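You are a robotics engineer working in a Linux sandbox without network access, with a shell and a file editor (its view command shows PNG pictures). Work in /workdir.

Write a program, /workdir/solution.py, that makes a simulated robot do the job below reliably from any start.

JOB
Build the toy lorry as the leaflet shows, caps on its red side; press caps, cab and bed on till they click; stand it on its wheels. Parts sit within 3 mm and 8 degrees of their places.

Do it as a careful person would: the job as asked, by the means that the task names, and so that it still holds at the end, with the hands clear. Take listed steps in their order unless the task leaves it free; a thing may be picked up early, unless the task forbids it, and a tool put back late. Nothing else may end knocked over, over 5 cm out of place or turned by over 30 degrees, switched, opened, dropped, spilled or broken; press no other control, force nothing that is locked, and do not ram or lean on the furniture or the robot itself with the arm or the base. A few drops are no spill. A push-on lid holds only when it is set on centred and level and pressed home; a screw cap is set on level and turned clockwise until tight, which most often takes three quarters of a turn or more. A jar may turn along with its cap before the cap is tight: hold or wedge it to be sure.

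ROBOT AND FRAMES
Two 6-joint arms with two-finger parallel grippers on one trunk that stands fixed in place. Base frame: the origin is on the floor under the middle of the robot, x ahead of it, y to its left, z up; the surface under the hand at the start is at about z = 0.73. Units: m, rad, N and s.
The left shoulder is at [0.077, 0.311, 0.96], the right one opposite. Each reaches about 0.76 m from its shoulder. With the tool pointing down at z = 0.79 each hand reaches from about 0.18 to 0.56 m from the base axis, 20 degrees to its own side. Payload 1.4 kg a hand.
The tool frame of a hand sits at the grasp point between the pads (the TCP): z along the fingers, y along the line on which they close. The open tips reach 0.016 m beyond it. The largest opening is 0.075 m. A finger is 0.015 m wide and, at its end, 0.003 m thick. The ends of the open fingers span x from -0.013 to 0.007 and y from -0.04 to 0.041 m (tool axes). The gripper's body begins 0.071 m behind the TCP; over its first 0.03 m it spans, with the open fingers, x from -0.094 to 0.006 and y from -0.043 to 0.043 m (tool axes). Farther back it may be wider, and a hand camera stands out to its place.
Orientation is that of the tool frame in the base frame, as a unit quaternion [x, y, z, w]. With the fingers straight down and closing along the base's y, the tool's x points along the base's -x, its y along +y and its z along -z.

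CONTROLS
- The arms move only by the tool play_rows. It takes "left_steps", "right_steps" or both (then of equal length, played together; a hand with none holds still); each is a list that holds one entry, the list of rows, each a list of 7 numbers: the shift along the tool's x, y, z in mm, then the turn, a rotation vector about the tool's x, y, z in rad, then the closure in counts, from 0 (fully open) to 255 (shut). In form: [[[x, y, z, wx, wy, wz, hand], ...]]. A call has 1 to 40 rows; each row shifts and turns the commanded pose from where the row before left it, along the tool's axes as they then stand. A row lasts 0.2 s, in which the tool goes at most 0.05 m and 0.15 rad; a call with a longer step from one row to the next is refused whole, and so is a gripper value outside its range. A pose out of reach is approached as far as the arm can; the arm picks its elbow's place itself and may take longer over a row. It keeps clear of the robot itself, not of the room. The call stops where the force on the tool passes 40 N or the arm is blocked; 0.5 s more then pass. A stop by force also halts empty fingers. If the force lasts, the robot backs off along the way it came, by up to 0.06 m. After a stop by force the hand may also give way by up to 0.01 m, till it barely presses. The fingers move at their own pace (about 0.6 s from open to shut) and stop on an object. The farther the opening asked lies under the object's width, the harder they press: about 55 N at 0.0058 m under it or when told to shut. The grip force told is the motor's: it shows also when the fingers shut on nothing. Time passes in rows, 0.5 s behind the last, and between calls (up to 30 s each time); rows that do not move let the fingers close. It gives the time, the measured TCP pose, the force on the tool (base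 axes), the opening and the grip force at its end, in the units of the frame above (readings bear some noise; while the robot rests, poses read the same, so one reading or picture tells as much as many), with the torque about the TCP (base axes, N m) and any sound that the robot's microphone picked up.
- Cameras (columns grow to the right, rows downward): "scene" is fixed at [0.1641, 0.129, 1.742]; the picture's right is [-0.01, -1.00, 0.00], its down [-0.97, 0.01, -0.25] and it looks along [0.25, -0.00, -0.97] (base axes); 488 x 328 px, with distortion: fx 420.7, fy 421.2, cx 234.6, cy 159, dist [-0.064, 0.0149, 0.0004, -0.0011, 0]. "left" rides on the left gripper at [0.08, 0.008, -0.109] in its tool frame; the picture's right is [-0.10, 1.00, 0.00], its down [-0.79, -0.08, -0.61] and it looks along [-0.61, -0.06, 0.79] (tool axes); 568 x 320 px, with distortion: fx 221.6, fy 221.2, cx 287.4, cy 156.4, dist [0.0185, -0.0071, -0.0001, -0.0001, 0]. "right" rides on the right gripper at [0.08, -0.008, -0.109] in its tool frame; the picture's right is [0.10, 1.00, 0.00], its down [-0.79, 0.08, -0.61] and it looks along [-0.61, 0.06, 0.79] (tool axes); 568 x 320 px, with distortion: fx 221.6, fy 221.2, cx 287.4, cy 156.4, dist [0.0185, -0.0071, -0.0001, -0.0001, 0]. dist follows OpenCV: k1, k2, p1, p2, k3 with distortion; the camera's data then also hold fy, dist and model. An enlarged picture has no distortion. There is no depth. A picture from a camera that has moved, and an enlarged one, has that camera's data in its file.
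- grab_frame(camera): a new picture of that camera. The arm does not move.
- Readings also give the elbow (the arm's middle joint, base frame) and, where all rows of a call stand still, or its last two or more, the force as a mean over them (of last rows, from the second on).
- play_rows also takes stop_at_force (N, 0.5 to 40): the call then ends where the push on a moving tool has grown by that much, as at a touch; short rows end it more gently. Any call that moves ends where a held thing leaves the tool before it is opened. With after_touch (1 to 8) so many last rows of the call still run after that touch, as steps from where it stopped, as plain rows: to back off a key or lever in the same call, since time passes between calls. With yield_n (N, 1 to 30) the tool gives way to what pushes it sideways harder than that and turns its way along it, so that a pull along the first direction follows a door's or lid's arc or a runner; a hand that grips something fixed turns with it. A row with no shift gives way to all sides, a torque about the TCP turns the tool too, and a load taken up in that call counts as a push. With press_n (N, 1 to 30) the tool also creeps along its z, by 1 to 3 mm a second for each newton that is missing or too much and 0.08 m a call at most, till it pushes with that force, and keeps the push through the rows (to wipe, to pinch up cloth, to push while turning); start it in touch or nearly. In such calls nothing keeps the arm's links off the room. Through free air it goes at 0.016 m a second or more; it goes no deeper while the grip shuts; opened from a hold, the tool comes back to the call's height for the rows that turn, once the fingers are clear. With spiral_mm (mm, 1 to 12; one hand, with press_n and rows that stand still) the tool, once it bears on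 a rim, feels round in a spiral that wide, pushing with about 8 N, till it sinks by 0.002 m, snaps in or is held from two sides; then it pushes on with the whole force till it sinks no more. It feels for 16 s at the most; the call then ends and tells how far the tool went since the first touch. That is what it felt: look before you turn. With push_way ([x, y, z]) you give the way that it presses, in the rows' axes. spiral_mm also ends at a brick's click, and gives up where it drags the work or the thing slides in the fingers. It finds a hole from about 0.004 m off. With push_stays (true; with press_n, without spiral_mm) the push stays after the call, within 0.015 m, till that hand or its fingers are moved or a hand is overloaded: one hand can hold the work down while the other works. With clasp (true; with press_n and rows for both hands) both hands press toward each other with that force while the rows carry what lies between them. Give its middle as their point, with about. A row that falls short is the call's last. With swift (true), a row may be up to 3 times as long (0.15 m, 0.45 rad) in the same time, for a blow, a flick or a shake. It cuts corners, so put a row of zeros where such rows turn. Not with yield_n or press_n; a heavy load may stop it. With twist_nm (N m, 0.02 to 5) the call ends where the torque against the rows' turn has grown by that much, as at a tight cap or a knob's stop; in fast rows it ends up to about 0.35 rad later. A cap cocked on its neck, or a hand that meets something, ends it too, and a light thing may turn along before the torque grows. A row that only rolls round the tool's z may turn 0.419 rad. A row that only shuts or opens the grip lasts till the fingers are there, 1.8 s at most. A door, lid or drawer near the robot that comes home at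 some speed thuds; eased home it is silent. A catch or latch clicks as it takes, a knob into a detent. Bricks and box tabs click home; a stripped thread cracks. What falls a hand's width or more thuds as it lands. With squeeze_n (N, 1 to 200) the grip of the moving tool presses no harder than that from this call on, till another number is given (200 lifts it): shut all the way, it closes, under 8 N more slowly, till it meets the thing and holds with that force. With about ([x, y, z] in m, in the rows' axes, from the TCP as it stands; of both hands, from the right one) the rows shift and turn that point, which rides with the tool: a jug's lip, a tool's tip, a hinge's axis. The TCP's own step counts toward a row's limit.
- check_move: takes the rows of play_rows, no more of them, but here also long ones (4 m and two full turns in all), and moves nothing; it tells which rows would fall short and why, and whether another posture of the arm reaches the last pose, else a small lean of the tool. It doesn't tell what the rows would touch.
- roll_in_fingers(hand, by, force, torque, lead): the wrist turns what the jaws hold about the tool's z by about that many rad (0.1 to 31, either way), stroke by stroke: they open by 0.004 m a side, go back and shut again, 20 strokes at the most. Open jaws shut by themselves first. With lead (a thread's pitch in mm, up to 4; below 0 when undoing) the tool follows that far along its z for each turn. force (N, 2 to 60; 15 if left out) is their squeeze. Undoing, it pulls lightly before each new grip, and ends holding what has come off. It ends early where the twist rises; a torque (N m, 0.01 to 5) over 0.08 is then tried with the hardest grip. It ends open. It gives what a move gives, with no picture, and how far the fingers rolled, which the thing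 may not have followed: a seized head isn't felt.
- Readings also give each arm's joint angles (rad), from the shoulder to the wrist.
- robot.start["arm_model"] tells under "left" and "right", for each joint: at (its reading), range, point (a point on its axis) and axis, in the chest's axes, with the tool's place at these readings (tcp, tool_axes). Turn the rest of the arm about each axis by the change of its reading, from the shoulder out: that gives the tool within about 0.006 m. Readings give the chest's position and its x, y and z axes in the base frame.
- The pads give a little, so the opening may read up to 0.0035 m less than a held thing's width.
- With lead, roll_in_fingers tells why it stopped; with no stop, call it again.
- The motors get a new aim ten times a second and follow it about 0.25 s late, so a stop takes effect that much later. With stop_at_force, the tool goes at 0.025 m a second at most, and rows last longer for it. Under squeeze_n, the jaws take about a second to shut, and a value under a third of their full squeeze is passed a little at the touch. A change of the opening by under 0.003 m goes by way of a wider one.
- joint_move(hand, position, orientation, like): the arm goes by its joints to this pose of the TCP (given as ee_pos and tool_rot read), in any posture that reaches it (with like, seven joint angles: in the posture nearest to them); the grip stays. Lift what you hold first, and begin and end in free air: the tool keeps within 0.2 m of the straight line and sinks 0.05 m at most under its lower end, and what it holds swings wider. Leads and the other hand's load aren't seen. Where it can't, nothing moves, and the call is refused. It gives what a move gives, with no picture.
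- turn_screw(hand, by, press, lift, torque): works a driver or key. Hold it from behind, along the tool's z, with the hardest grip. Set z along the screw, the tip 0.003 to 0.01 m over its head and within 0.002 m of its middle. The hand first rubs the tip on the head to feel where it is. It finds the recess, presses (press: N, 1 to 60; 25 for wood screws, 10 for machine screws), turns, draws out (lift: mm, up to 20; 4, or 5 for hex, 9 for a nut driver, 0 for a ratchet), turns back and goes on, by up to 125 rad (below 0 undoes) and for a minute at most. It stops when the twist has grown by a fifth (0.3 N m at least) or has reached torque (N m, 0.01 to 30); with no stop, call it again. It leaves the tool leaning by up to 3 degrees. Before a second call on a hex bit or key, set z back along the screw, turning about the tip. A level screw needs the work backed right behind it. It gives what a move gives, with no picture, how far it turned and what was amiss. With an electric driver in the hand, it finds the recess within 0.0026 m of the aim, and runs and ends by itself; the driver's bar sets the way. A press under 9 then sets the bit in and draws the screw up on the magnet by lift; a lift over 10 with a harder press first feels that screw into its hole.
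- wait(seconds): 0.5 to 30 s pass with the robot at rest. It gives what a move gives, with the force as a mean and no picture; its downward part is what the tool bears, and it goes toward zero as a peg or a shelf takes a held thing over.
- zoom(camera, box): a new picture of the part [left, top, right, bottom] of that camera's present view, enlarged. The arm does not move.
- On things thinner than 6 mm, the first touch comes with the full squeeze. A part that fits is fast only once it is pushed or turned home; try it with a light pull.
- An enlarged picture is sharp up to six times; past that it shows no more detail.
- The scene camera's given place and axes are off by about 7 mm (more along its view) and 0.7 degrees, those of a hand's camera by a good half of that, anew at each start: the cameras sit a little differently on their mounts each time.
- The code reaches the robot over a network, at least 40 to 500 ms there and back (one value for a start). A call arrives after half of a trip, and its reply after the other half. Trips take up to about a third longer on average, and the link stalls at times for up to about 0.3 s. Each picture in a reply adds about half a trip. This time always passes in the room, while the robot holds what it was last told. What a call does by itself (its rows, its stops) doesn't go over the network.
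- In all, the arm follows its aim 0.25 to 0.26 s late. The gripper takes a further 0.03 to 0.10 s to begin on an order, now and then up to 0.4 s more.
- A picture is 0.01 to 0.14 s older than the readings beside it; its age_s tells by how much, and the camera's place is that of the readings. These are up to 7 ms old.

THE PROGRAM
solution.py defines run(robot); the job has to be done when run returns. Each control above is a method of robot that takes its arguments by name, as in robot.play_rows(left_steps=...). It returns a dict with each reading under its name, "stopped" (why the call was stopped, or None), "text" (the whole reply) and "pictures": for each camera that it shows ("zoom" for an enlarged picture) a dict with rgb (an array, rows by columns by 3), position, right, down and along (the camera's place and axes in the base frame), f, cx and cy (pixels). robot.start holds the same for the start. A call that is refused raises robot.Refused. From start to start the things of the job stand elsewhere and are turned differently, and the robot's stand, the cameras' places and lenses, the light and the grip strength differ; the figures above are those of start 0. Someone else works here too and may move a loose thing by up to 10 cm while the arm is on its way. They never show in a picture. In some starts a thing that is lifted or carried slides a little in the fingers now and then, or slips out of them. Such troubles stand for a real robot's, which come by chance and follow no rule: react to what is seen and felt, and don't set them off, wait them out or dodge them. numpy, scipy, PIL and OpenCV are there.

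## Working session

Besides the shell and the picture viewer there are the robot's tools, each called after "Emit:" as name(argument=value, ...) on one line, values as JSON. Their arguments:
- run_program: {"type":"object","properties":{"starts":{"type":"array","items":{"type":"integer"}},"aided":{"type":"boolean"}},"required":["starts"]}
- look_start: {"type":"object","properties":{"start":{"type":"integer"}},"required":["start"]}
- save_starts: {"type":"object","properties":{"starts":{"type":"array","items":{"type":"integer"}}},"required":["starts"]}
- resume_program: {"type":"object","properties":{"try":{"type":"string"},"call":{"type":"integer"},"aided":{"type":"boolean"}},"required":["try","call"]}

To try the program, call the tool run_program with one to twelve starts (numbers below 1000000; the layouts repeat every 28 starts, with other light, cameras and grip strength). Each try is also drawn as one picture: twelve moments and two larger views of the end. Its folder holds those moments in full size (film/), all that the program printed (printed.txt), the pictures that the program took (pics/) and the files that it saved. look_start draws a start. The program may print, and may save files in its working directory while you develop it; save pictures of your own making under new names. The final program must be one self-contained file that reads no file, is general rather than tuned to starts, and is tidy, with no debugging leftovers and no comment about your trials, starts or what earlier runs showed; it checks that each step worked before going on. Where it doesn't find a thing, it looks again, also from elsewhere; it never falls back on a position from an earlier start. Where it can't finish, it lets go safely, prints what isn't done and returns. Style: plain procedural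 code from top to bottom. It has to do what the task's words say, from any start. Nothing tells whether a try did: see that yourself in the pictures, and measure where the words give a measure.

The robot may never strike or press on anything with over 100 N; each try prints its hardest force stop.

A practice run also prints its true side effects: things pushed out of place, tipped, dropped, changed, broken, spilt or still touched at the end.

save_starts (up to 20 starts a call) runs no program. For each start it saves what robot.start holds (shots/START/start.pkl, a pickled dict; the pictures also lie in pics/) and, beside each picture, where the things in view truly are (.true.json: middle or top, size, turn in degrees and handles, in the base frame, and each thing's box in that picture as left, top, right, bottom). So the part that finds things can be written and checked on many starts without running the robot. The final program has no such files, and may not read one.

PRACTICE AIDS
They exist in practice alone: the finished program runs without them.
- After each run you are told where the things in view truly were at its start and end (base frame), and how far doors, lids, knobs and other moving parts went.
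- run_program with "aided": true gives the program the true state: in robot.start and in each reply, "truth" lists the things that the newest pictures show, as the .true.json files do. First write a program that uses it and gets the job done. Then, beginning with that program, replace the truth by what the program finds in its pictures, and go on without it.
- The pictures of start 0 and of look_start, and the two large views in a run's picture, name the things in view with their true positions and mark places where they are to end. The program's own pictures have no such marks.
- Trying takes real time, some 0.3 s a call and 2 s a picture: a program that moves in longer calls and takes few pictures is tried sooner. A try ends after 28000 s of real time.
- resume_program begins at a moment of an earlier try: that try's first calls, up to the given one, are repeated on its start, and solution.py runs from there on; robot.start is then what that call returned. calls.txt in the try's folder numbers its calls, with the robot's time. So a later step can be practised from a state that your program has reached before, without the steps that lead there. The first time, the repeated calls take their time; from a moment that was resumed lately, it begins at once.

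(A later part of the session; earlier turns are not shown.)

```bash
cd /workdir && cat src/70_planning.py
```

```text
# ---------------------------------------------------------------- choosing a grip and a posture
# A place lists the poses on its parent at which a part may end, each with a cost. From `rise` above
# them the part is clear of the axle or the pegs; it may be let go up to `slide` above them.

FINGER_ENDS = np.array([(7, 0, 16), (-4.9, 0, 16), (-9, 0, 7)]) * MM
BEST_UP = leaning((0, 0, 0), 0, 15 * DEG)[2, :3]
RELEASE_OPENING = 10 * MM
LOOK_HEIGHT = 35 * MM
CAMERA_ON_TOOL = np.array([80, 0, -109]) * MM
MAKESHIFT, FAILED, HIDDEN, DETOUR, EASY, HARD = 8, 6, 25, 8, 25, 45


@functools.lru_cache(None)
def turns(kind):
    """The turns about its own z that leave a part looking the same."""
    step = 15 if kind in ROUND else 180 if kind == "bed" else 360
    return [pose(R=turn_z(angle * DEG)) for angle in range(0, 360, step)]


@functools.lru_cache(None)
def symmetries(kind):
    over = pose((0, 0, HEIGHT[kind]), turn_x(np.pi))
    return turns(kind) + [turn @ over for turn in turns(kind) if kind in ("wheel", "spacer")]


def pinches(kind):
    """Frames on a part along whose y the fingers can close, each with the width there and a cost."""
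    width, across, upright = WIDTH[kind] / MM, turn_z(np.pi / 2), np.eye(3)
    if kind in ROUND:
        listed = [((0, 0, 7), upright, width, 0), ((5.5, 0, 11), upright, width, MAKESHIFT)]
    elif kind == "chassis":
        listed = [((x, 0, 11), upright, width, min((x / 12)**2, MAKESHIFT)) for x in (0, -15, 15, -60, 60)]
    elif kind == "cab":
        listed = [((0, 0, 27), upright, width, 0), ((0, 0, 20), across, 60, 3)]
        listed += [(at, upright, width, MAKESHIFT) for at in ((-24, 0, 42), (24, 0, 22))]
    else:
        listed = [((x, 0, 21), upright, width, abs(x) / 6) for x in (0, -36, 36)]
        listed += [((x, 25, 26), upright, 4, MAKESHIFT) for x in (-30, 0, 30)]
        listed += [((48, y, 26), across, 4, MAKESHIFT) for y in (-6, 6)]
    return [(pose(np.multiply(at, MM), R), width * MM, cost) for at, R, width, cost in listed]


def skews(kind, width):
    """Small turns of the hand that the part follows as the fingers shut, each with a cost."""
    tilt, twist = min(20 * DEG, 8 * MM / width), (5 if kind in ROUND else 12) * DEG
    return [(pose(R=turn_z(b * twist) @ turn_x(a * tilt)), 2 * abs(a) + 2 * abs(b) * (kind not in ROUND))
            for a in (0, -1, 1) for b in (0, -1, 1)]


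def grips(thing, makeshift):
    """Ways to hold a thing as it lies: the tool's pose on it before the fingers shut (entry) and after (T).

    The makeshift ones, near an edge or askew, serve to fetch a part that lies where it is hard to reach."""
    up, found = where(thing)[2, :3].round(), []
    floor = (corners_of(thing, np.eye(4)) @ up).min() + (3.5 if thing.kind == "cap" else 2.5) * MM
    leans = [*range(-180, 180, 5 if makeshift else 10), 45, 52, 53.5, 58]
    for (frame, width, cost), side, lean in itertools.product(pinches(thing.kind), (0, np.pi), leans):
        opening = wide_enough(width, (13 if makeshift else 18) * MM)
        ends = np.vstack([FINGER_ENDS + (0, y, 0) for y in (-opening / 2, opening / 2)])
        square = frame @ leaning((0, 0, 0), side, lean * DEG) @ pose(-PINCH)
        from_side = thing.kind == "chassis" and abs(square[:3, 1] @ up) > 0.9 and abs(np.cos(lean * DEG)) > 0.4
        if (square[:3, 2] @ up < -0.45 or from_side) and (makeshift or cost < MAKESHIFT):
            for skew, extra in skews(thing.kind, width)[:None if makeshift and not from_side else 1]:
                turn = frame @ skew @ inverse(frame)
                entry = turn @ square
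                if not from_side:
                    entry = shifted(entry, max(floor - (apply(entry, ends) @ up).min(), 0) * up)
                found.append(Record(entry=entry, T=inverse(turn) @ entry, width=width, opening=opening,
                                    cost=cost + extra + makeshift * MAKESHIFT / 2))
    return found


def is_level(T):
    return T[2, 2] > -0.3


def way_out(T, rise):
    """Two steps from the tool pose T: one that draws the fingers clear, and one to where the hand can look from."""
    if is_level(T):
        return np.array([-20 * MM * T[:3, 2], -35 * MM * T[:3, 2] + 80 * MM * UP])
    return np.outer([rise, rise + LOOK_HEIGHT], UP)


def height_of(thing):
    return np.ptp(corners_of(thing, where(thing))[:, 2])


def strain(arm, q):
    """A cost that grows as a joint nears its end; endless beyond."""
    read = q - arm.x[OFFSET]
    room = np.minimum(np.minimum(q, read) - JOINT_LOW, JOINT_HIGH - np.maximum(q, read)) - [0, 0, 0, 0, 0.12, 0]
    return np.inf if room.min() < 0.03 else np.sum(0.12 / room)


def crowding(scene, arm, q, on_tool):
    """A cost that grows as the arm comes near things; endless where it would touch them."""
    free = freedom(scene, arm_spheres(arm.hand, q, on_tool))
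    return np.inf if free.min() < 0.1 else np.sum(2 * np.maximum(1 - free, 0) / free**2)


def hiding(scene, T, point):
    """A cost that grows as things come between this point and the camera of a hand at T."""
    cone = np.linspace((*point, 2 * MM), (*apply(T, CAMERA_ON_TOOL), 12 * MM), 24)
    return HIDDEN * np.clip(-(freedom(scene, cone[3:]) * scene.rooms).min() / (12 * MM), 0, 1)


def ill_luck(arm, T):
    """A cost for tool poses like those at which an attempt has failed."""
    return FAILED * sum(np.exp(-norm(difference(T, other) / spread(30, 15))**2) for other in arm.failed)


def best_stance(arm, scene, on_tool, options, rise, slide=None, watched=None):
    """The cheapest of these (cost, tool pose, item) to come in to. A part that is put has a slide."""
    def path_cost(stance):
        heights = np.linspace(stance.low, rise, 2 + int((rise - stance.low) / (25 * MM)))
        steps = list(np.outer([*heights, rise + LOOK_HEIGHT], UP))
        if is_level(stance.T):
            steps = steps[:1 if slide is None else None] + list(steps[0] + way_out(stance.T, rise))
        worst = 0
        for q in (joints_toward(arm, shifted(stance.T, step)) for step in steps):
            if worst < np.inf:
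                worst = max(worst, crowding(scene, arm, q, on_tool) + strain(arm, q) / 2)
        if worst == np.inf or watched is None:
            return worst
        return worst + np.mean([hiding(scene, shifted(stance.T, step), watched) for step in steps[:-1]])

    stances = []
    for cost, T, item in options:
        cost += 8 * norm(T[2, :3] - BEST_UP)**2 + strain(arm, joint_angles(arm.hand, shifted(T, rise * UP))) / 4
        if cost == np.inf:
            continue
        cost += ill_luck(arm, T)
        for low in np.arange(0, (slide or 0) + MM, 6 * MM):
            lowest = strain(arm, joint_angles(arm.hand, shifted(T, low * UP)))
            stances.append((cost + low / (15 * MM) + lowest / 4, Record(T=T, item=item, low=low)))
    return cheapest(stances, path_cost)


def wide_enough(width, spare):
    return min(width + spare, FULL_OPENING)


def plan_pick(arm, thing, grip, scene):
    """The cost of taking the thing with this grip, and the stance, whose item is the thing's turn that suits best."""
    T, corners = where(thing), corners_of(thing, where(thing))
    options = [(0, T @ turn @ grip.entry, turn) for turn in symmetries(thing.kind)
               if T[2, :3] @ turn[:3, :3] @ T[2, :3] > 0.97]
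    top = None if is_level(T @ grip.entry) else (*corners.mean(0)[:2], corners[:, 2].max())
    return best_stance(arm, scene, hand_spheres(round(grip.opening / MM)), options, height_of(thing), watched=top)


def plan_put(arm, place, grip, scene, slack=0):
    """The cost of bringing a part held with this grip to the place, and the stance, whose item is its pose there."""
    frame = where(place.parent)
    on_tool = hand_spheres(round(wide_enough(grip.width, RELEASE_OPENING) / MM))
    options = [(cost, frame @ T @ grip.T, T) for cost, T in place.poses]
    return best_stance(arm, scene, on_tool, options, place.rise, place.slide + slack)


def scene_at(w, arm, thing, without=()):
    return obstacles(w, arm, ROOM_TO_WORK, [base_of(w, thing)], without)


def ways_to_take(w, thing, makeshift, without=()):
    """Each arm with each grip on the thing that it can come in to, and what that costs."""
    found = []
    for arm in w.arms.values():
        scene = scene_at(w, arm, thing, without)
        for grip in grips(thing, makeshift):
            cost = grip.cost + 0.7 * (arm is not w.busy)
            found.append((cost + plan_pick(arm, thing, grip, scene)[0], (arm, grip)))
    return [way for way in found if way[0] < np.inf]


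def plan_move(w, thing, place, without=(), ways=None):
    """The cheapest way for one arm to take the thing to the place, as if the things in `without` were gone."""
    scenes = {arm: obstacles(w, arm, ROOM_TO_WORK, [base_of(w, place.parent)], [thing, *without])
              for arm in w.arms.values()}
    ways = ways_to_take(w, thing, False, without) if ways is None else ways
    cost, way = cheapest(ways, lambda way: plan_put(way[0], place, way[1], scenes[way[0]])[0])
    arm, grip = way or (None, None)
    return Record(cost=cost, thing=thing, place=place, arm=arm, grip=grip)


# ---------------------------------------------------------------- the places of the parts

MIDDLE = (0.38, 0)
STOPS = (MIDDLE, (0.38, 0.22), (0.38, -0.22))


def place_on_axle(kind, axle, height):
    rise = AXLE_LENGTH - height
    return Record(kind=kind, parent=axle, poses=[(0, pose((0, 0, height)) @ turn) for turn in turns(kind)],
                  rise=rise, slide=0 if kind == "cap" else np.clip(rise - 25 * MM, 0, 42 * MM), clicks=kind == "cap")


def place_for_chassis(jig, height):
    red_side_up = pose((0, -AXLE_HEIGHT, JIG_TOP + height + CHASSIS_WIDTH / 2), turn_x(-np.pi / 2))
    return Record(kind="chassis", parent=jig, poses=[(0, pose(R=turn_z(a)) @ red_side_up) for a in (0, np.pi)],
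                  rise=AXLE_LENGTH - height, slide=30 * MM, clicks=False)


def place_on_deck(kind, chassis):
    poses = [(0, pose((ON_DECK_X[kind], 0, CHASSIS_DECK)) @ turn) for turn in turns(kind)]
    return Record(kind=kind, parent=chassis, poses=poses, rise=PEG_LENGTH, slide=0, clicks=True)


def place_on_table(w, thing, spots):
    poses = [(cost, T @ turn) for cost, T in spots if cost < np.inf for turn in turns(thing.kind)]
    return Record(kind=thing.kind, parent=w.table, poses=poses, rise=10 * MM, slide=0, clicks=False)


def free_spots(w, thing, rests, around):
    """For each rest and turn, the best free pose near the point `around` on the part of the table where the kit lay."""
    scene = obstacles(w, w.busy, 70 * MM, [w.table], [thing])
    points, found = load_spheres(w, thing, np.eye(4))[:, :3], []
    grid = [(20 * norm(np.subtract(spot, around)), spot)
            for spot in itertools.product(np.arange(0.2, 0.7, 0.025), np.arange(-0.4, 0.41, 0.025))]
    for rest in rests:
        for yaw in range(0, 360, 360 if thing.kind in ROUND and abs(rest[2, 2]) > 0.9 else 30):
            T = pose(R=turn_z(yaw * DEG)) @ rest

            def lack_of_room(spot):
                spheres = np.pad(apply(T, points) + (*spot, TABLE_Z), ((0, 0), (0, 1)))
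                if (spheres[:, :2] @ w.bench[:, :2].T + w.bench[:, 2]).max() > 10 * MM:
                    return np.inf
                free = freedom(scene, spheres)[1:].min()
                return 12 * max(1 - free, 0)**2 if free > 0.15 else np.inf

            cost, spot = cheapest(grid, lack_of_room)
            if spot is not None:
                found.append((cost, shifted(T, (*spot, 0))))
    return found


# ---------------------------------------------------------------- choosing the next move


def cost_of(move):
    return move.cost


def least_cost(ways):
    return min([cost for cost, _ in ways], default=np.inf)


def plan_stop(w, thing, rests, later, without=()):
    """The cheapest move of the thing to a free spot on the table; later() gives the cost of what is to follow."""
    moves, now = [], (thing.parent, thing.T)
    ways = ways_to_take(w, thing, False, without)
    if least_cost(ways) > EASY / 2 and not children(w, thing):
        ways += ways_to_take(w, thing, True, without)
    for around in STOPS:
        spots = []
        for cost, T in free_spots(w, thing, rests, around):
            thing.parent, thing.T = w.table, T
            spots.append((cost + later(), T))
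            thing.parent, thing.T = now
        moves.append(plan_move(w, thing, place_on_table(w, thing, spots), without, ways))
        if moves[-1].cost < least_cost(ways) + EASY:
            break
    return min(moves, key=cost_of)


def plan_route(w, things, place, without):
    """The first move on the cheapest route of one of these things to the place: straight, or by way of the table."""
    options = [(20 * norm(spot_under(thing) - spot_under(place.parent)), thing) for thing in things]
    straight = functools.lru_cache(None)(lambda thing: plan_move(w, thing, place, without))
    best = straight(cheapest(options, lambda thing: straight(thing).cost)[1] or things[0])
    for _, thing in sorted(options, key=lambda option: option[0]):
        if best.cost > (EASY if best.place is place else HARD):
            stop = plan_stop(w, thing, w.rests[thing.kind][:1],
                             lambda: DETOUR + plan_move(w, thing, place, without).cost, without)
            best = min(best, stop, key=cost_of)
    return best


def cost_when_built(w, thing):
    """What it would cost to take the thing with the whole stack on the jig."""
    stack = add_thing(w, "stack", w.jig, np.eye(4), spread(0, 0))
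    cost = least_cost(ways_to_take(w, thing, False))
    drop_thing(w, stack)
    return cost


def next_move(w, things, plan):
    """The move that plan(without) gives; where other loose parts are in its way, one that clears a part away."""
    move = plan([])
    others = [thing for kind in PARTS for thing in loose(w, kind) if thing not in things and not children(w, thing)]
    if move.cost < HARD or not others:
        return move
    wanted = plan(others)

    def cost_with(other):
        without = [thing for thing in others if thing is not other]
        taking = plan_pick(wanted.arm, wanted.thing, wanted.grip, scene_at(w, wanted.arm, wanted.thing, without))[0]
        return plan_move(w, wanted.thing, wanted.place, without, [(taking, (wanted.arm, wanted.grip))]).cost

    if wanted.cost + 2 * DETOUR < move.cost:
        blocker = max(others, key=cost_with)
        aside = plan_stop(w, blocker, w.rests[blocker.kind][:1], lambda: cost_with(blocker) - wanted.cost)
        return aside if aside.cost < np.inf else move
    return move
```

```bash
cd /workdir && cat src/80_handling.py src/90_run.py
```

```text
# ---------------------------------------------------------------- taking and putting

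SEARCH = np.array([0, 0, 1.5, -1.5, 3, -3]) * MM
PRESSES = (7, 11, 16, 22)
AXLE_TIPS_Z = TABLE_Z + JIG_TOP + AXLE_LENGTH
SEATED, ROLLED, SWAYED = spread(0.3, (0.5, 0.5, 0)), spread((4, 4, 0), (0, 0, 1)), spread(0, (0.4, 0.4, 0))


def stand_off(w, arm, T):
    """Travels to the pose from which the hand goes in and to which it comes back, and looks round."""
    travel(w, arm, joints_toward(arm, T))
    arm.way_back = [T]
    look_round(w, arm)


def back_out(w, arm):
    glide(w, arm, *arm.way_back)
    arm.way_back = []


def need_room(arm, scene, T, opening):
    q = joints_toward(arm, T)
    if strain(arm, q) + crowding(scene, arm, q, hand_spheres(round(opening / MM))) == np.inf:
        raise Setback("the hand has no room to go in")


def come_in(w, arm, aim, about, height):
    """Brings the tool to this height over aim(), looks at about() and gives the things seen."""
    glide(w, arm, shifted(aim(), height * UP))
    return measure_all(w, picture(w, arm, about()))


def settle(w, arm, goal, tolerance):
    """Corrects the tool's pose until it is at the goal. The height counts half."""
    for _ in range(4):
        if norm(difference(goal, where(arm)) * (1, 1, 0.5, 0.03, 0.03, 0.04)) > tolerance:
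            glide(w, arm, goal)


def take_hold(w, arm, thing, grip):
    """Shuts the fingers, which centre the thing and turn it square to them."""
    set_opening(w, arm, 0)
    if not 0.9 * grip.width - 2.5 * MM < arm.opening < grip.width + 2 * MM:
        loosen(w, thing, lying_spread(thing.kind, where(thing)) / 10)
        raise Setback(f"the fingers missed the {thing.kind}")
    hand_over(w, thing, arm)
    loosen(w, thing, spread((0.3, 10, 0.3), (10, 0.7, 10)))
    bound = [1, 3, 5]
    weight = np.diag(spread(0.2, 0.3)[bound]**-2)
    miss = difference(inverse(grip.T), thing.T)[bound]
    learn(w, np.eye(len(w.P))[rows_of(w, thing)[bound]], weight, weight @ miss)
    arm.width = grip.width


def check_on(w, arm, thing, shown=False):
    """Looks closely at a thing that is to be taken. True once it has shown; it is lost if its place is empty."""
    if thing in w.things:
        view = picture(w, arm, corners_of(thing, where(thing)))
        if thing in measure_all(w, view):
            return True
        if (shown and thing.kind == "spacer") or not is_gone(w, view, thing, colour_masks(view)[thing.kind]):
            return shown
    lose(w, thing, "is not where it was")


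def works_loose(w, arm):
    """Lifts the held thing by little steps till it is free. Where it binds, the arm goes slack and tries anew."""
    start, risen = where(arm), 0
    for _ in range(10):
        glide(w, arm, shifted(start, (risen + 7 * MM) * UP))
        if height_above(arm, start) < risen + 2.5 * MM:
            push_down(w, arm, 0)
        risen = height_above(arm, start)
        if risen > 15 * MM:
            return True
    return False


def pick(w, arm, thing, grip):
    def aim():
        return where(thing) @ grip.entry

    call_on(w, arm)
    _, stance = plan_pick(arm, thing, grip, scene_at(w, arm, thing))
    arm.failed.append(stance.T)
    thing.T = thing.T @ stance.item
    clear, far = way_out(aim(), height_of(thing))
    lift = norm(clear)
    if base_of(w, thing) is w.jig and not children(w, thing):
        lift = AXLE_TIPS_Z - corners_of(thing, where(thing))[:, 2].min()
    set_opening(w, arm, grip.opening)
    stand_off(w, arm, shifted(aim(), far))
    shown = check_on(w, arm, thing)
    need_room(arm, scene_at(w, arm, thing), aim(), arm.opening)
    for step in [(clear + far) / 2, clear] if is_level(aim()) else [clear]:
        glide(w, arm, shifted(aim(), step))
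        shown = check_on(w, arm, thing, shown)
    if not shown:
        lose(w, thing, "does not show under the fingers")
    arm.way_back.insert(0, shifted(aim(), clear))
    glide(w, arm, shifted(aim(), 5 * MM * clear / norm(clear)))
    for tolerance in (1.5 * MM, 2.2 * MM):
        check_on(w, arm, thing, shown)
        settle(w, arm, aim(), tolerance)
    parent = thing.parent
    take_hold(w, arm, thing, grip)
    raised = shifted(where(arm), (lift + 15 * MM) * UP)
    if parent is not w.table and not works_loose(w, arm):
        hand_over(w, thing, parent)
        raise Setback(f"the {thing.kind} binds")
    arm.failed.pop()
    arm.way_back = [raised]
    back_out(w, arm)
    measure_all(w, picture(w, arm, corners_of(thing, where(thing))))


def height_above(arm, T):
    return where(arm)[2, 3] - T[2, 3]


def has_clicked(w):
    return "snap" in w.heard or "click" in w.heard


def press_home(w, arm, home, rise):
    """Presses harder and harder until there is a click, as long as the part is neither on a rim nor beside its seat."""
    for force in PRESSES:
        if has_clicked(w):
            break
        push_down(w, arm, force)
        if not -3 * MM < height_above(arm, home) < rise - 3.5 * MM:
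            break
    push_down(w, arm, 0)
    return has_clicked(w)


def need_lorry(w, place, seen):
    """The lorry rolls easily: where it is along its length shows by the parts on its chassis."""
    if place.parent.kind == "chassis" and not any(thing.parent is place.parent for thing in seen):
        lose(w, place.parent, "is not where it stood")


def enter(w, arm, aim, about, place, seen):
    """Lowers the held part onto the axle or the pegs. If it bears on their ends, tries again close by."""
    for offset in SEARCH:
        need_lorry(w, place, seen + come_in(w, arm, aim, about, place.rise + 22 * MM))
        seen = [thing for height in (11, 5) for thing in come_in(w, arm, aim, about, place.rise + height * MM)]
        if children(w, arm)[0] not in seen:
            continue
        sight = camera_pose(arm)[:3, 2] * (1, 1, 0)
        least_sure = 2 * where(w.jig)[:3, 0] if place.kind == "chassis" else sight / norm(sight)
        goal = shifted(aim(), offset * least_sure)
        settle(w, arm, shifted(goal, (place.rise + 4 * MM) * UP), 1.2 * MM)
        glide(w, arm, *[shifted(goal, (place.rise - depth * MM) * UP) for depth in (-1, 10.5)])
        if place.clicks:
            is_on = press_home(w, arm, goal, place.rise)
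        else:
            if height_above(arm, goal) < place.rise - 2.5 * MM:
                glide(w, arm, shifted(goal, (place.rise - 17 * MM) * UP))
            is_on = height_above(arm, goal) < place.rise - 7 * MM
        for thing in [place.parent] if place.parent.kind != "jig" else w.axles:
            loosen(w, thing, ROLLED if thing.kind == "chassis" else SWAYED)
        if is_on:
            return
        seen = come_in(w, arm, aim, about, place.rise + LOOK_HEIGHT) if place.parent.kind == "chassis" else []
    raise Setback(f"the {place.kind} does not go on")


def put(w, arm, thing, place):
    def aim():
        return where(place.parent) @ stance.item @ inverse(thing.T)

    def about():
        return np.vstack([corners_of(thing, T) for T in (where(thing), where(place.parent) @ stance.item)])

    base, opening = base_of(w, place.parent), wide_enough(arm.width, RELEASE_OPENING)
    held = Record(T=inverse(thing.T), width=arm.width)
    _, stance = plan_put(arm, place, held, obstacles(w, arm, ROOM_TO_WORK, [base]), 12 * MM * (base is w.table))
    if stance is None:
        raise Setback(f"the {thing.kind} lies badly in the fingers")
    arm.failed.append(stance.T)
    stand_off(w, arm, shifted(aim(), (place.rise + LOOK_HEIGHT) * UP))
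    seen = measure_all(w, picture(w, arm, about()))
    need_room(arm, obstacles(w, arm, ROOM_TO_WORK, [base]), shifted(aim(), stance.low * UP), opening)
    if base is w.table:
        for height in (22 * MM, 0):
            come_in(w, arm, aim, about, place.rise + height)
        glide(w, arm, shifted(aim(), -4 * MM * UP))
    else:
        w.heard, w.brought = "", stance.item
        enter(w, arm, aim, about, place, seen)
        if not place.clicks:
            glide(w, arm, shifted(aim(), stance.low * UP))
    seat(w, thing, place.parent, stance.item, spread((4, 4, 0.3), (0.3, 0.3, 3)) if base is w.table else SEATED)
    push_down(w, arm, 0)
    rise = max(place.rise - stance.low, height_of(thing))
    arm.way_back = [shifted(where(arm), step) for step in way_out(where(arm), rise)]
    set_opening(w, arm, opening)
    back_out(w, arm)
    arm.failed.pop()


def free_hand(w):
    """After a setback: takes the hand back out the way it came, and puts what it holds on the table."""
    arm = w.busy
    if arm.way_back:
        push_down(w, arm, 0)
        if not children(w, arm):
            set_opening(w, arm, wide_enough(arm.opening, RELEASE_OPENING))
        back_out(w, arm)
    for thing in children(w, arm):
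        w.brought = None
        spots = [(cost + 10 * (1 - T[2, 2]), T)
                 for around in STOPS for cost, T in free_spots(w, thing, w.rests[thing.kind], around)]
        put(w, arm, thing, place_on_table(w, thing, spots))


# ---------------------------------------------------------------- the steps of the leaflet

STACK = (("wheel", 0), ("spacer", 14), ("chassis", 28), ("spacer", 72), ("wheel", 86), ("cap", 101.5))
STANDING = pose((0, 0, 15.5 * MM))
ATTEMPTS, MOST_MOVES = 8, 6


def carry_out(w, move):
    pick(w, move.arm, move.thing, move.grip)
    put(w, move.arm, move.thing, move.place)


def bring_near(w):
    """Parts that the growing stack would put out of reach are first laid where they are easy to take."""
    for thing in loose(w, "wheel") + loose(w, "spacer") + loose(w, "cap"):
        later = functools.partial(cost_when_built, w, thing)
        for _ in range(MOST_MOVES):
            if thing not in w.things or not is_sure(thing) or later() < EASY:
                break
            move = next_move(w, [thing], functools.partial(plan_stop, w, thing, w.rests[thing.kind][:1], later))
            if move.cost == np.inf:
                break
            carry_out(w, move)


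def parts_left(w, kind):
    return PARTS[kind] - sum(thing.kind == kind and thing.parent is not w.table for thing in w.things)


def turns_up_loose(w, kind):
    """Whether more parts of the kind lie on the table than should be left."""
    search(w, kind, parts_left(w, kind) + 1)
    return sum(map(is_sure, loose(w, kind))) > parts_left(w, kind)


def part_at(w, place):
    """The part that is where one was last brought to this place, or near there. None if there is none."""
    if w.brought is None:
        return None
    there = [thing for thing in children(w, place.parent)
             if thing.kind == place.kind and norm(thing.T[:3, 3] - w.brought[:3, 3]) < 30 * MM]
    thing = there[0] if there else add_thing(w, place.kind, place.parent, w.brought, SEATED)
    if place.clicks and has_clicked(w):
        measure_all(w, picture(w, w.busy, corners_of(thing, where(thing))))
        return thing
    for doubt in (spread(0, 0), spread((7, 7, 10), (4, 4, 0))):
        loosen(w, thing, doubt)
        if look_for(w, thing):
            return thing
    if there:
        seat(w, thing, place.parent, w.brought, SEATED)
        if not turns_up_loose(w, place.kind):
            return thing
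    drop_thing(w, thing)
    w.brought = None
    return None


def fit_part(w, place):
    """Brings a part to the place, with such moves before as that takes, and checks that it is home."""
    for _ in range(MOST_MOVES):
        there = part_at(w, place)
        if there and (has_clicked(w) if place.clicks else norm(there.T[:3, 3] - w.brought[:3, 3]) < 3.5 * MM):
            return
        things = [there] if there else find(w, place.kind)
        move = next_move(w, things, functools.partial(plan_route, w, things, place))
        if move.cost == np.inf:
            for thing in loose(w, place.kind):
                thing.seen = 0
            search(w, place.kind, parts_left(w, place.kind))
            raise Setback(f"no hand can bring a {place.kind} to its place")
        carry_out(w, move)
    raise Setback(f"the {place.kind} does not get home")


def fit_on_axle(w, kind, number, height):
    fit_part(w, place_on_axle(kind, w.axles[number], height))


def fit_chassis(w, height):
    fit_part(w, place_for_chassis(w.jig, height))
    w.stacked = w.brought


def model_lorry(w, chassis):
    """From now on the wheels and caps go with the chassis, which hangs in the play of their bores when it stands."""
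    for thing in [thing for thing in w.things if thing.kind in ROUND or thing.parent is chassis]:
        if thing in w.things:
            drop_thing(w, thing)
    play = spread((0.4, 1.2, 0.3 if is_standing(w, chassis) else 3), (1.5, 0, 1.5))
    for x, (kind, height) in itertools.product((-AXLE_X, AXLE_X), STACK):
        if kind != "chassis":
            hang = (1.5 if kind == "wheel" else 0.5) * MM
            add_thing(w, kind, chassis, pose((x, (50 - height) * MM, AXLE_HEIGHT + hang), turn_x(np.pi / 2)), play)
    for kind in w.on_deck:
        add_thing(w, kind, chassis, place_on_deck(kind, chassis).poses[0][1], SEATED)
    w.rests["chassis"] = [STANDING]


def is_standing(w, chassis):
    return chassis.parent is w.table and chassis.T[2, 2] > 0.98


def shows_as_lorry(w, chassis):
    """Whether the chassis shows where it should be, and a wheel with it."""
    model_lorry(w, chassis)
    return look_for(w, chassis) and any(part.seen for part in children(w, chassis) if part.kind == "wheel")


def find_lorry(w):
    """The lorry's chassis: where it is known to be, else on the jig, else somewhere on the table."""
    for thing in w.things:
        if thing.kind == "chassis" and children(w, thing):
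            return thing
    on_jig = [thing for thing in children(w, w.jig) if thing.kind == "chassis"]
    chassis = on_jig[0] if on_jig else add_thing(w, "chassis", w.jig, w.stacked, spread(1, 0.5))
    while not shows_as_lorry(w, chassis):
        drop_thing(w, chassis)
        if chassis.parent is w.table:
            raise Setback("the lorry is not to be seen")
        chassis = find(w, "chassis")[0]
    return chassis


def stand_lorry(w):
    """Stands the lorry on its wheels, if it isn't, where the cab and the bed are easy to bring. Gives its chassis."""
    def cost_of_deck():
        return sum(min(plan_move(w, thing, place_on_deck(kind, chassis)).cost, HARD) / 4
                   for kind in ("cab", "bed") for thing in loose(w, kind)[:1])

    chassis = find_lorry(w)
    if not is_standing(w, chassis):
        move = next_move(w, [chassis], functools.partial(plan_stop, w, chassis, [STANDING], cost_of_deck))
        if move.cost == np.inf:
            raise Setback("no hand can lift the lorry")
        carry_out(w, move)
        if move.thing is not chassis:
            return stand_lorry(w)
        if not shows_as_lorry(w, chassis):
            lose(w, chassis, "does not stand where it was put")
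    return chassis


def fit_on_deck(w, kind):
    fit_part(w, place_on_deck(kind, stand_lorry(w)))
    w.on_deck.append(kind)


def clear_hands(w):
    for arm in w.arms.values():
        park(w, arm)


def leaflet_steps():
    steps = [("find the jig and the parts", survey), ("bring the far parts near", bring_near)]
    for layer, (kind, height) in enumerate(STACK, 1):
        if kind == "chassis":
            steps.append(("put the chassis on the axles", fit_chassis, height * MM))
        else:
            steps += [(f"put a {kind} on axle {number + 1} (layer {layer})", fit_on_axle, kind, number, height * MM)
                      for number in (0, 1)]
    steps.append(("stand the lorry on its wheels", stand_lorry))
    return steps + [(f"press the {kind} on", fit_on_deck, kind) for kind in ("cab", "bed")]


def persist(w, step, *details):
    """Does a step. After a setback it frees the hand and tries again."""
    w.brought, w.heard = None, ""
    for arm in w.arms.values():
        arm.failed = []
    for _ in range(ATTEMPTS):
        try:
            free_hand(w)
            step(w, *details)
            return True
        except Exception as trouble:
            print(f"Setback: {trouble}.")
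    return False


def new_world(robot):
    w = Record(robot=robot, things=[], arms={}, P=np.zeros((48, 48)), heard="", on_deck=[], last_seen={},
               rests={kind: [resting(kind, np.eye(3))] for kind in [*PARTS, "jig"]})
    at_rest = robot.wait(seconds=2)
    for number, hand in enumerate(HANDS):
        lens, tool = robot.grab_frame(camera=hand)["pictures"][hand], reading_pose(at_rest, hand)
        q = joint_angles(hand, tool)
        w.busy = w.arms[hand] = Record(
            kind="arm", hand=hand, x=np.zeros(24), rows=24 * number + np.arange(24), q=q, aim=q, way=np.zeros(6),
            load=0, adrift=False, way_back=[], closure=0, lens=lens, gains=np.ones(3),
            mount=inverse(tool) @ picture_pose(lens))
    start_filter(w)
    take_readings(w, at_rest)
    w.table = add_thing(w, "table", None, pose((0, 0, TABLE_Z)), spread(0, 0))
    add_thing(w, "stand", None, np.eye(4), spread(0, 0))
    return w


def run(robot):
    w, steps = new_world(robot), leaflet_steps()
    while steps and persist(w, *steps[0][1:]):
        steps.pop(0)
    if not persist(w, clear_hands):
        steps.append(("take the hands clear",))
    if steps:
        print("Not done: " + "; ".join(step[0] for step in steps) + ".")
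    else:
        print("The lorry is built and stands on its wheels.")
```

```bash
cd /workdir && cat src/dev.py; cat t_model.py; cat t_true.py
```

```text
import pickle, time, sys, traceback, types
np.set_printoptions(precision=1, suppress=True, linewidth=200)
NAMES={'toy wheel':'wheel','short spacer':'spacer','red cap':'cap','lorry chassis':'chassis','lorry cab':'cab','load bed':'bed','steel axle':'axle'}
DEV=Record(calls=0,truth=[],t=0,log=open('log.txt','w'),texts=open('texts.txt','w'),shots=True,seen='',place=None,step=0)
sys.modules['rec']=types.ModuleType('rec'); sys.modules['rec'].Record=Record; Record.__module__='rec'
def restore(robot,path):
    DEV.calls,DEV.step,w=pickle.load(open(path,'rb')); w.robot=Spy(robot); [a.__dict__.setdefault('load',0) for a in w.arms.values()]; w.__dict__.setdefault('stacked',([t.T for t in w.things if t.kind=='chassis']+[None])[0]); return w
def say(*a):
    print('%4d %5.0f'%(DEV.calls,DEV.t),*a,file=DEV.log,flush=True)
class Spy:
    def __init__(s,robot): s.r=robot; s.start=robot.start; s.Refused=robot.Refused
    def __getattr__(s,name):
        def call(**k):
            DEV.calls+=1
            if DEV.calls>1250: raise TooLong()
            r=getattr(s.r,name)(**k); DEV.t=r.get('t',DEV.t)
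            if r.get('truth'): DEV.truth=r['truth']
            if name!='zoom': print(DEV.calls,name,{a:b for a,b in k.items() if 'steps' not in a},r['text'],file=DEV.texts,flush=True)
            if r.get('stopped'): say('STOPPED',r['stopped'])
            for l in r['text'].splitlines():
                if l.startswith('heard'): say('HEARD',l)
            return r
        return call
def true_of(t):
    c=where(t)@np.r_[0,0,0.051 if t.kind=='axle' else 0.0125 if t.kind=='chassis' else HEIGHT[t.kind]/2,1]
    L=[x for x in DEV.truth if NAMES.get(x['name'])==t.kind]
    if not L: return None,c[:3]
    return min(L,key=lambda x:norm(np.array(x['centre'])-c[:3])),c[:3]
def wrap(name,before=None,after=None):
    f=globals()[name]
    def g(*a,**k):
        if before: before(*a,**k)
        r=f(*a,**k)
        if after: after(r,*a,**k)
        return r
    globals()[name]=g
def dump(w,name):
    r=w.robot; w.robot=None
    pickle.dump((DEV.calls,DEV.step,w),open(name,'wb')); w.robot=r
def overlay(w,view):
    im=np.clip(255*(np.clip(view.rgb[:,:,::-1],0,255)/255)**0.7,0,255).astype(np.uint8).copy(); C=camera_pose(view.arm)
    for t in w.things:
        if t.kind in PLAINEST_FIRST and t.shapes:
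            p,n,k,sh=outline(view,t,inverse(C)@where(t),solids_in_view(w,view,t))
            for u in pixels(view,p): cv2.circle(im,tuple(int(x) for x in np.rint(u)),1,(0,255,0),-1)
    cv2.imwrite('o%04d.jpg'%view.call,im,[cv2.IMWRITE_JPEG_QUALITY,85])
def _pic(v,w,arm,about=None): v.call=DEV.calls
wrap('picture',after=_pic)
def _fit(r,w,view,thing,*a,**k): thing.last=r and tuple(round(float(x),2) for x in (r.support,r.surprise,r.share))
wrap('fit',after=_fit)
def _ma(r,w,view):
    if DEV.shots and hasattr(w,'jig'): overlay(w,view)
    DEV.seen=' '.join('%s%s%.2f/%.1f'%(t.kind[:3],'+' if t in r else '-',*t.last[:2]) for t in w.things if getattr(t,'last',None) and (t.last[2]>0.3 or t in r))
wrap('measure_all',after=_ma)
def relerr(w,arm):
    s=''
    for t in children(w,arm):
        P=DEV.place
        if P is None or P.parent is w.table: continue
        o=P.parent if P.parent.kind!='jig' else w.axles[0]
        (a,ca),(b,cb)=true_of(t),true_of(o)
        if a and b:
            R=turn_z(b['yaw']*DEG-yaw_of(where(o))) if o.kind=='chassis' else np.eye(3)
            s+=' err%s tilt%s/%s'%((R@(ca-cb)-(np.array(a['centre'])-b['centre']))/MM,a['tilt'],b['tilt'])
    return s
def _ci(r,w,arm,aim,about,height):
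    miss=difference(shifted(aim(),height*UP),where(arm))
    say(' in h%.0f miss'%(height/MM),miss[:3]/MM,relerr(w,arm),'|',DEV.seen)
wrap('come_in',after=_ci)
def _co(r,w,arm,thing,*a): say(' check',r,'tool z %.0f'%((where(arm)[2,3]-TABLE_Z)/MM),'|',DEV.seen)
wrap('check_on',after=_co)
def _an(r,w,view,thing,found):
    if r is not found: say('NUDGED',thing.kind,difference(r.pose,where(thing))/np.r_[[MM]*3,[DEG]*3],'%.2f/%.1f -> %.2f/%.1f'%(found.support,found.surprise,r.support,r.surprise))
wrap('after_nudge',after=_an)
def _st0(w,arm,goal,tol): DEV.c0=DEV.calls
def _st(r,w,arm,goal,tol): say(' settled',DEV.calls-DEV.c0,difference(goal,where(arm))[:3]/MM)
wrap('settle',_st0,_st)
def _ha(r,arm,T): say(' height %.1f of %.1f'%(r/MM,DEV.place.rise/MM if DEV.place else 0),'side',(where(arm)-T)[:2,3]/MM,'turn',difference(where(arm),T)[3:]/DEG,'F',arm.force)
wrap('height_above',after=_ha)
def _pd(r,w,arm,force):
    P=DEV.place; t=children(w,arm)
    say(' push',force,'F',arm.force,'at',(inverse(where(P.parent))@where(t[0]))[:3,3]/MM if P and t else '')
wrap('push_down',after=_pd)
def _pick(w,arm,thing,grip): DEV.place=None; say('PICK',thing.kind,arm.hand,where(thing)[:3,3]*1000,'up',where(thing)[2,:3],'dir',thing.direction,'gripcost %.1f w%.0f'%(grip.cost,grip.width/MM))
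def _picked(r,w,arm,thing,grip): say(' held',arm.opening/MM,difference(thing.T,inverse(grip.T))[:3]/MM,difference(thing.T,inverse(grip.T))[3:]/DEG,thing.last)
wrap('pick',_pick,_picked)
def _so(r,w,arm,T): say(' at lean %.0f q'%(np.arccos(-T[2,2])/DEG),(arm.q/DEG).round(),'|',DEV.seen)
wrap('stand_off',after=_so)
def _put(w,arm,thing,place,*a): DEV.place=place; say('PUT',thing.kind,'on',place.parent.kind)
wrap('put',_put)
def _lf(r,w,thing): say(' look_for',thing.kind,r,thing.T[:3,3]/MM,DEV.seen)
wrap('look_for',after=_lf)
def table_list(w): return ' '.join('%s%d(%.0f,%.0f%s)'%(t.kind[:3],t.seen,*(t.T[:2,3]*1000),'' if t.T[2,2]>0.9 else ' up%s'%t.T[2,:3].round()) for t in children(w,w.table))
def _se0(w,kind,count): DEV.c1=DEV.calls
def _se(r,w,kind,count):
    if DEV.calls>DEV.c1: say('SEARCHED',kind,count,'calls',DEV.calls-DEV.c1,table_list(w))
wrap('search',_se0,_se)
def _ie(r,w,view):
    if not r: say('UNEXPECTED view')
wrap('is_as_expected',after=_ie)
def _sv(r,w): say('SURVEY',table_list(w))
wrap('survey',after=_sv)
def _nm0(*a): DEV.cpu=time.process_time()
def _nm(r,*a): say('MOVE cost %.1f'%r.cost,(r.thing.kind,r.place.parent.kind) if r.cost<np.inf else '','cpu %.0f'%(time.process_time()-DEV.cpu))
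wrap('next_move',_nm0,_nm)
def _as(r,w,view,thing,found,deg):
    if r is not found: say('SLID',thing.kind,difference(inverse(where(view.arm))@r.pose,thing.T)/np.r_[[MM]*3,[DEG]*3],'%.2f/%.1f -> %.2f/%.1f'%(found.support,found.surprise,r.support,r.surprise))
wrap('after_slide',after=_as)
def _ash(r,w,view,thing,found):
    if r is not found: say('SHOVED',thing.kind,(inverse(where(thing))@r.pose)[:3,3]/MM,'%.2f/%.1f -> %.2f/%.1f'%(found.support,found.surprise,r.support,r.surprise))
wrap('after_shove',after=_ash)
def _ti(r,w,view,kind,starts,unseen):
    if r and hasattr(w,'bench'): say('NOTICED',kind,r.T[:3,3]/MM,r.T[2,:3],r.seen,r.last)
wrap('take_in',after=_ti)
_persist=persist
def persist(w,step,*d):
    def guarded(w,*d):
        try: return step(w,*d)
        except (Setback,w.robot.Refused): raise
        except Exception: say('CRASH',traceback.format_exc()); raise TooLong()
    return _persist(w,guarded,*d)
def _fh0(f):
    def g(w):
        try: return f(w)
        except (Setback,w.robot.Refused): raise
        except Exception: say('CRASH',traceback.format_exc()); raise TooLong()
    return g
free_hand=_fh0(free_hand)
class TooLong(BaseException): pass
def _ps(w,step,*d): say('STEP',DEV.step,step.__name__,*d,'cpu %.0f'%time.process_time()); dump(w,'w%04d.pkl'%DEV.calls); DEV.step+=1
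wrap('persist',_ps)
def _sb(self,*a): Exception.__init__(self,*a); say('SETBACK',*a)
Setback.__init__=_sb
DEV.mv=open('moves.txt','w')
def _pl0(w,arm,aims): DEV.q0,DEV.a0=arm.q.copy(),arm.aim.copy()
def _pl(r,w,arm,aims): print(DEV.calls,int(arm.hand=='left'),len(aims),len(children(w,arm)),*np.r_[DEV.q0,DEV.a0,aims[max(len(aims)-2,0)],arm.aim,arm.q,arm.force].round(5),file=DEV.mv,flush=True)
wrap('play',_pl0,_pl)
_run,_new_world,_steps=run,new_world,leaflet_steps
def run(robot):
    global new_world,leaflet_steps
    if RESUME:
        w=restore(robot,'/workdir/runs/'+RESUME); new_world=lambda r:w; leaflet_steps=lambda first=DEV.step:_steps()[first:]
    try: _run(Spy(robot))
    except TooLong: say('GAVE UP')
RESUME=None
import glob,pickle,sys
from core import *
from scipy.optimize import least_squares
np.set_printoptions(precision=1,suppress=True,linewidth=200)
def model(hand,x,q,shift=True):
    T=tool_pose(hand,q+x[:6]+np.r_[0,x[6:10],0]*gravity_load(hand,q))
    return shifted(T,x[10:13]*shift)@nudged(np.eye(4),x[13:19])
sd=np.r_[[3*DEG]*6,np.array([2,3.5,10,10])*1e-3,[0.04]*3,spread(0.7,0.25)]
fits=[]
for f in sorted(glob.glob('v/true_*.pkl')):
    D=pickle.load(open(f,'rb'))
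    for hand in HANDS:
        d=[o for o in D if o[0]==hand and o[3]!=65]
        if len(d)<4: continue
        out=[]
        for shift in (False,True):
            def res(x):
                r=[x/sd]
                for _,q,T,c,n,s,P,seat0 in d:
                    C=T@seat0; e=difference(model(hand,x,q,shift)@seat0,C); e=np.r_[C[:3,:3].T@e[:3],C[:3,:3].T@e[3:]]
                    r.append(np.linalg.solve(np.linalg.cholesky(P+np.diag(spread(1,0.25)**2)),e))
                return np.concatenate(r)
            s=least_squares(res,np.zeros(19),x_scale=sd); out.append((2*s.cost/(6*len(d)),s.x))
        x=out[1][1]; fits.append((hand,x))
        print(f[-11:-4],hand[0],len(d),'chi2 %.2f -> %.2f'%(out[0][0],out[1][0]),'off',x[:6]/DEG,'flex',x[6:10]*1e3,'t',x[10:13]/MM)
# where is the position error smallest?
def err(p):
    r=[]
    for hand,x in fits:
        q=joint_angles(hand,leaning((p[0],p[1]*OUTWARD[hand],p[2]),0,p[3])); r.append((model(hand,x,q)-tool_pose(hand,q))[:3,3]/MM)
    return np.array(r)
s=least_squares(lambda p:err(p).ravel(),[0.4,0.3,0.9,0],x_scale=[.1,.1,.1,.3]); np.set_printoptions(precision=3); print(s.x); np.set_printoptions(precision=1); print(err(s.x).T, err(s.x).std(0))
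print('offset sd',np.sqrt(np.mean([x[:6]**2 for h,x in fits],0))/DEG,'t',np.sqrt(np.mean([x[10:13]**2 for h,x in fits],0))/MM,'flex mean',np.mean([x[6:10] for h,x in fits],0)*1e3)
"""usage: t_true.py run start upto -> v/true_run.pkl : (hand, q read, true tool pose by PnP on the true things, info)"""
import sys,copy
exec(open('/workdir/t_replay.py').read())
run,start,upto=sys.argv[1],sys.argv[2],int(sys.argv[3])
truth=json.load(open('/workdir/shots/%s/pics/000_scene.true.json'%start))['things']
truth=[(NAMES[t['name']],np.array(t['centre']),t['yaw']) for t in truth if t['name'] in NAMES]
DEV.shots=False
OUT=[]; VIEWS=[]; S=Record(G=None)
def align(w):
    A=[];B=[]
    for t in w.things:
        if t.kind in ('wheel','spacer','cap','cab','bed','axle','chassis'):
            c=where(t)[:3,3]; k=min([x for x in truth if x[0]==t.kind],key=lambda x:norm(x[1][:2]-c[:2]))
            if norm(k[1][:2]-c[:2])<0.055: A.append(c[:2]);B.append(k[1][:2])
    A,B=np.array(A),np.array(B); a,b=A-A.mean(0),B-B.mean(0)
    ang=np.arctan2(np.sum(a[:,0]*b[:,1]-a[:,1]*b[:,0]),np.sum(a*b)); R=turn_z(ang)
    G=pose(np.r_[B.mean(0)-R[:2,:2]@A.mean(0),0],R)
    print('align %.2f deg'%(ang/DEG),G[:2,3]/MM,'res',norm(A@R[:2,:2].T+G[:2,3]-B)/MM)
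    return G
def pnp(w,view):
    r=w.robot; w.robot=None; view,v=copy.deepcopy((view,w)); w.robot=r
    a=view.arm; note_joints(v,a,view.q)
    if children(v,a): return
    seat0=a.mount@nudged(np.eye(4),a.x[SEAT]); C0=S.G@camera_pose(a)
    v.P[:]=0; use=[]
    for t in children(v,v.table):
        t.T=inverse(where(v.table))@S.G@where(t)
        if t.kind=='jig':
            ax=[x[1] for x in truth if x[0]=='axle']; m=(ax[0]+ax[1])/2; d=ax[0]-ax[1]; y=np.arctan2(d[1],d[0])
            y+=np.pi*(np.cos(y-yaw_of(t.T))<0); t.T=pose((*m[:2],0),turn_z(y)); use+=[t]+[c for c in children(v,t) if c.kind=='axle']
        elif t.kind in PARTS:
            k=min([x for x in truth if x[0]==t.kind],key=lambda x:norm(x[1][:2]-t.T[:2,3]))
            if norm(k[1][:2]-t.T[:2,3])<0.008 and t.T[2,3]<0.002:
                t.T[:3,3]=(*k[1][:2],0); use.append(t); loosen(v,t,spread((0.3,0.3,0.1),(0,0,0 if t.kind in ROUND else 1)))
    a.mount=inverse(where(a))@C0; a.x[SEAT]=0; rows=a.rows[SEAT]; v.P[rows,rows]=spread(8,1.5)**2
    view.opening=0.0; n=[]
    for kind in PLAINEST_FIRST:
        for t in [t for t in use if t.kind==kind]:
            if share_in_view(v,view,t)<0.5: continue
            fo=fit(v,view,t); fo=fo and fit(v,view,t,fo.pose,5)
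            if is_good(fo,0.75): accept(v,t,fo); n.append(t.kind[:3])
    sd=np.sqrt(np.diag(v.P)[rows])
    if len(n)>=3 and sd[:3].max()<0.0025 and sd[3:].max()<0.5*DEG:
        OUT.append((a.hand,view.q,camera_pose(a)@inverse(seat0),view.call,n,sd,v.P[np.ix_(rows,rows)],seat0))
def _k(v,w,arm,about=None):
    if about is None: VIEWS.append(v)
wrap('picture',after=_k)
def _s(r,w):
    S.G=align(w)
    for v in VIEWS: pnp(w,v)
wrap('survey',after=_s)
def _lr(r,w,arm,about=None):
    if S.G is not None and about is None: pnp(w,VIEWS[-1])
wrap('look_round',after=_lr)
d='/workdir/runs/'+run
w=restore(Replay(d,upto),sorted(glob.glob(d+'/w*.pkl'))[0])
try:
    for st in _steps()[DEV.step:]: persist(w,*st[1:])
except Stop: pass
pickle.dump(OUT,open('/workdir/v/true_%s.pkl'%run,'wb'))
for hand,q,T,c,n,sd,_,_ in sorted(OUT,key=lambda o:o[0]):
    d=difference(T,tool_pose(hand,q)); R=T[:3,:3]
    print(hand[0],'%3d'%c,(q/DEG).round(),'pos',d[:3]/MM,'rot',d[3:]/DEG,'rot tool',R.T@d[3:]/DEG,'dq',(joint_angles(hand,T)-q)/DEG,len(n))
```

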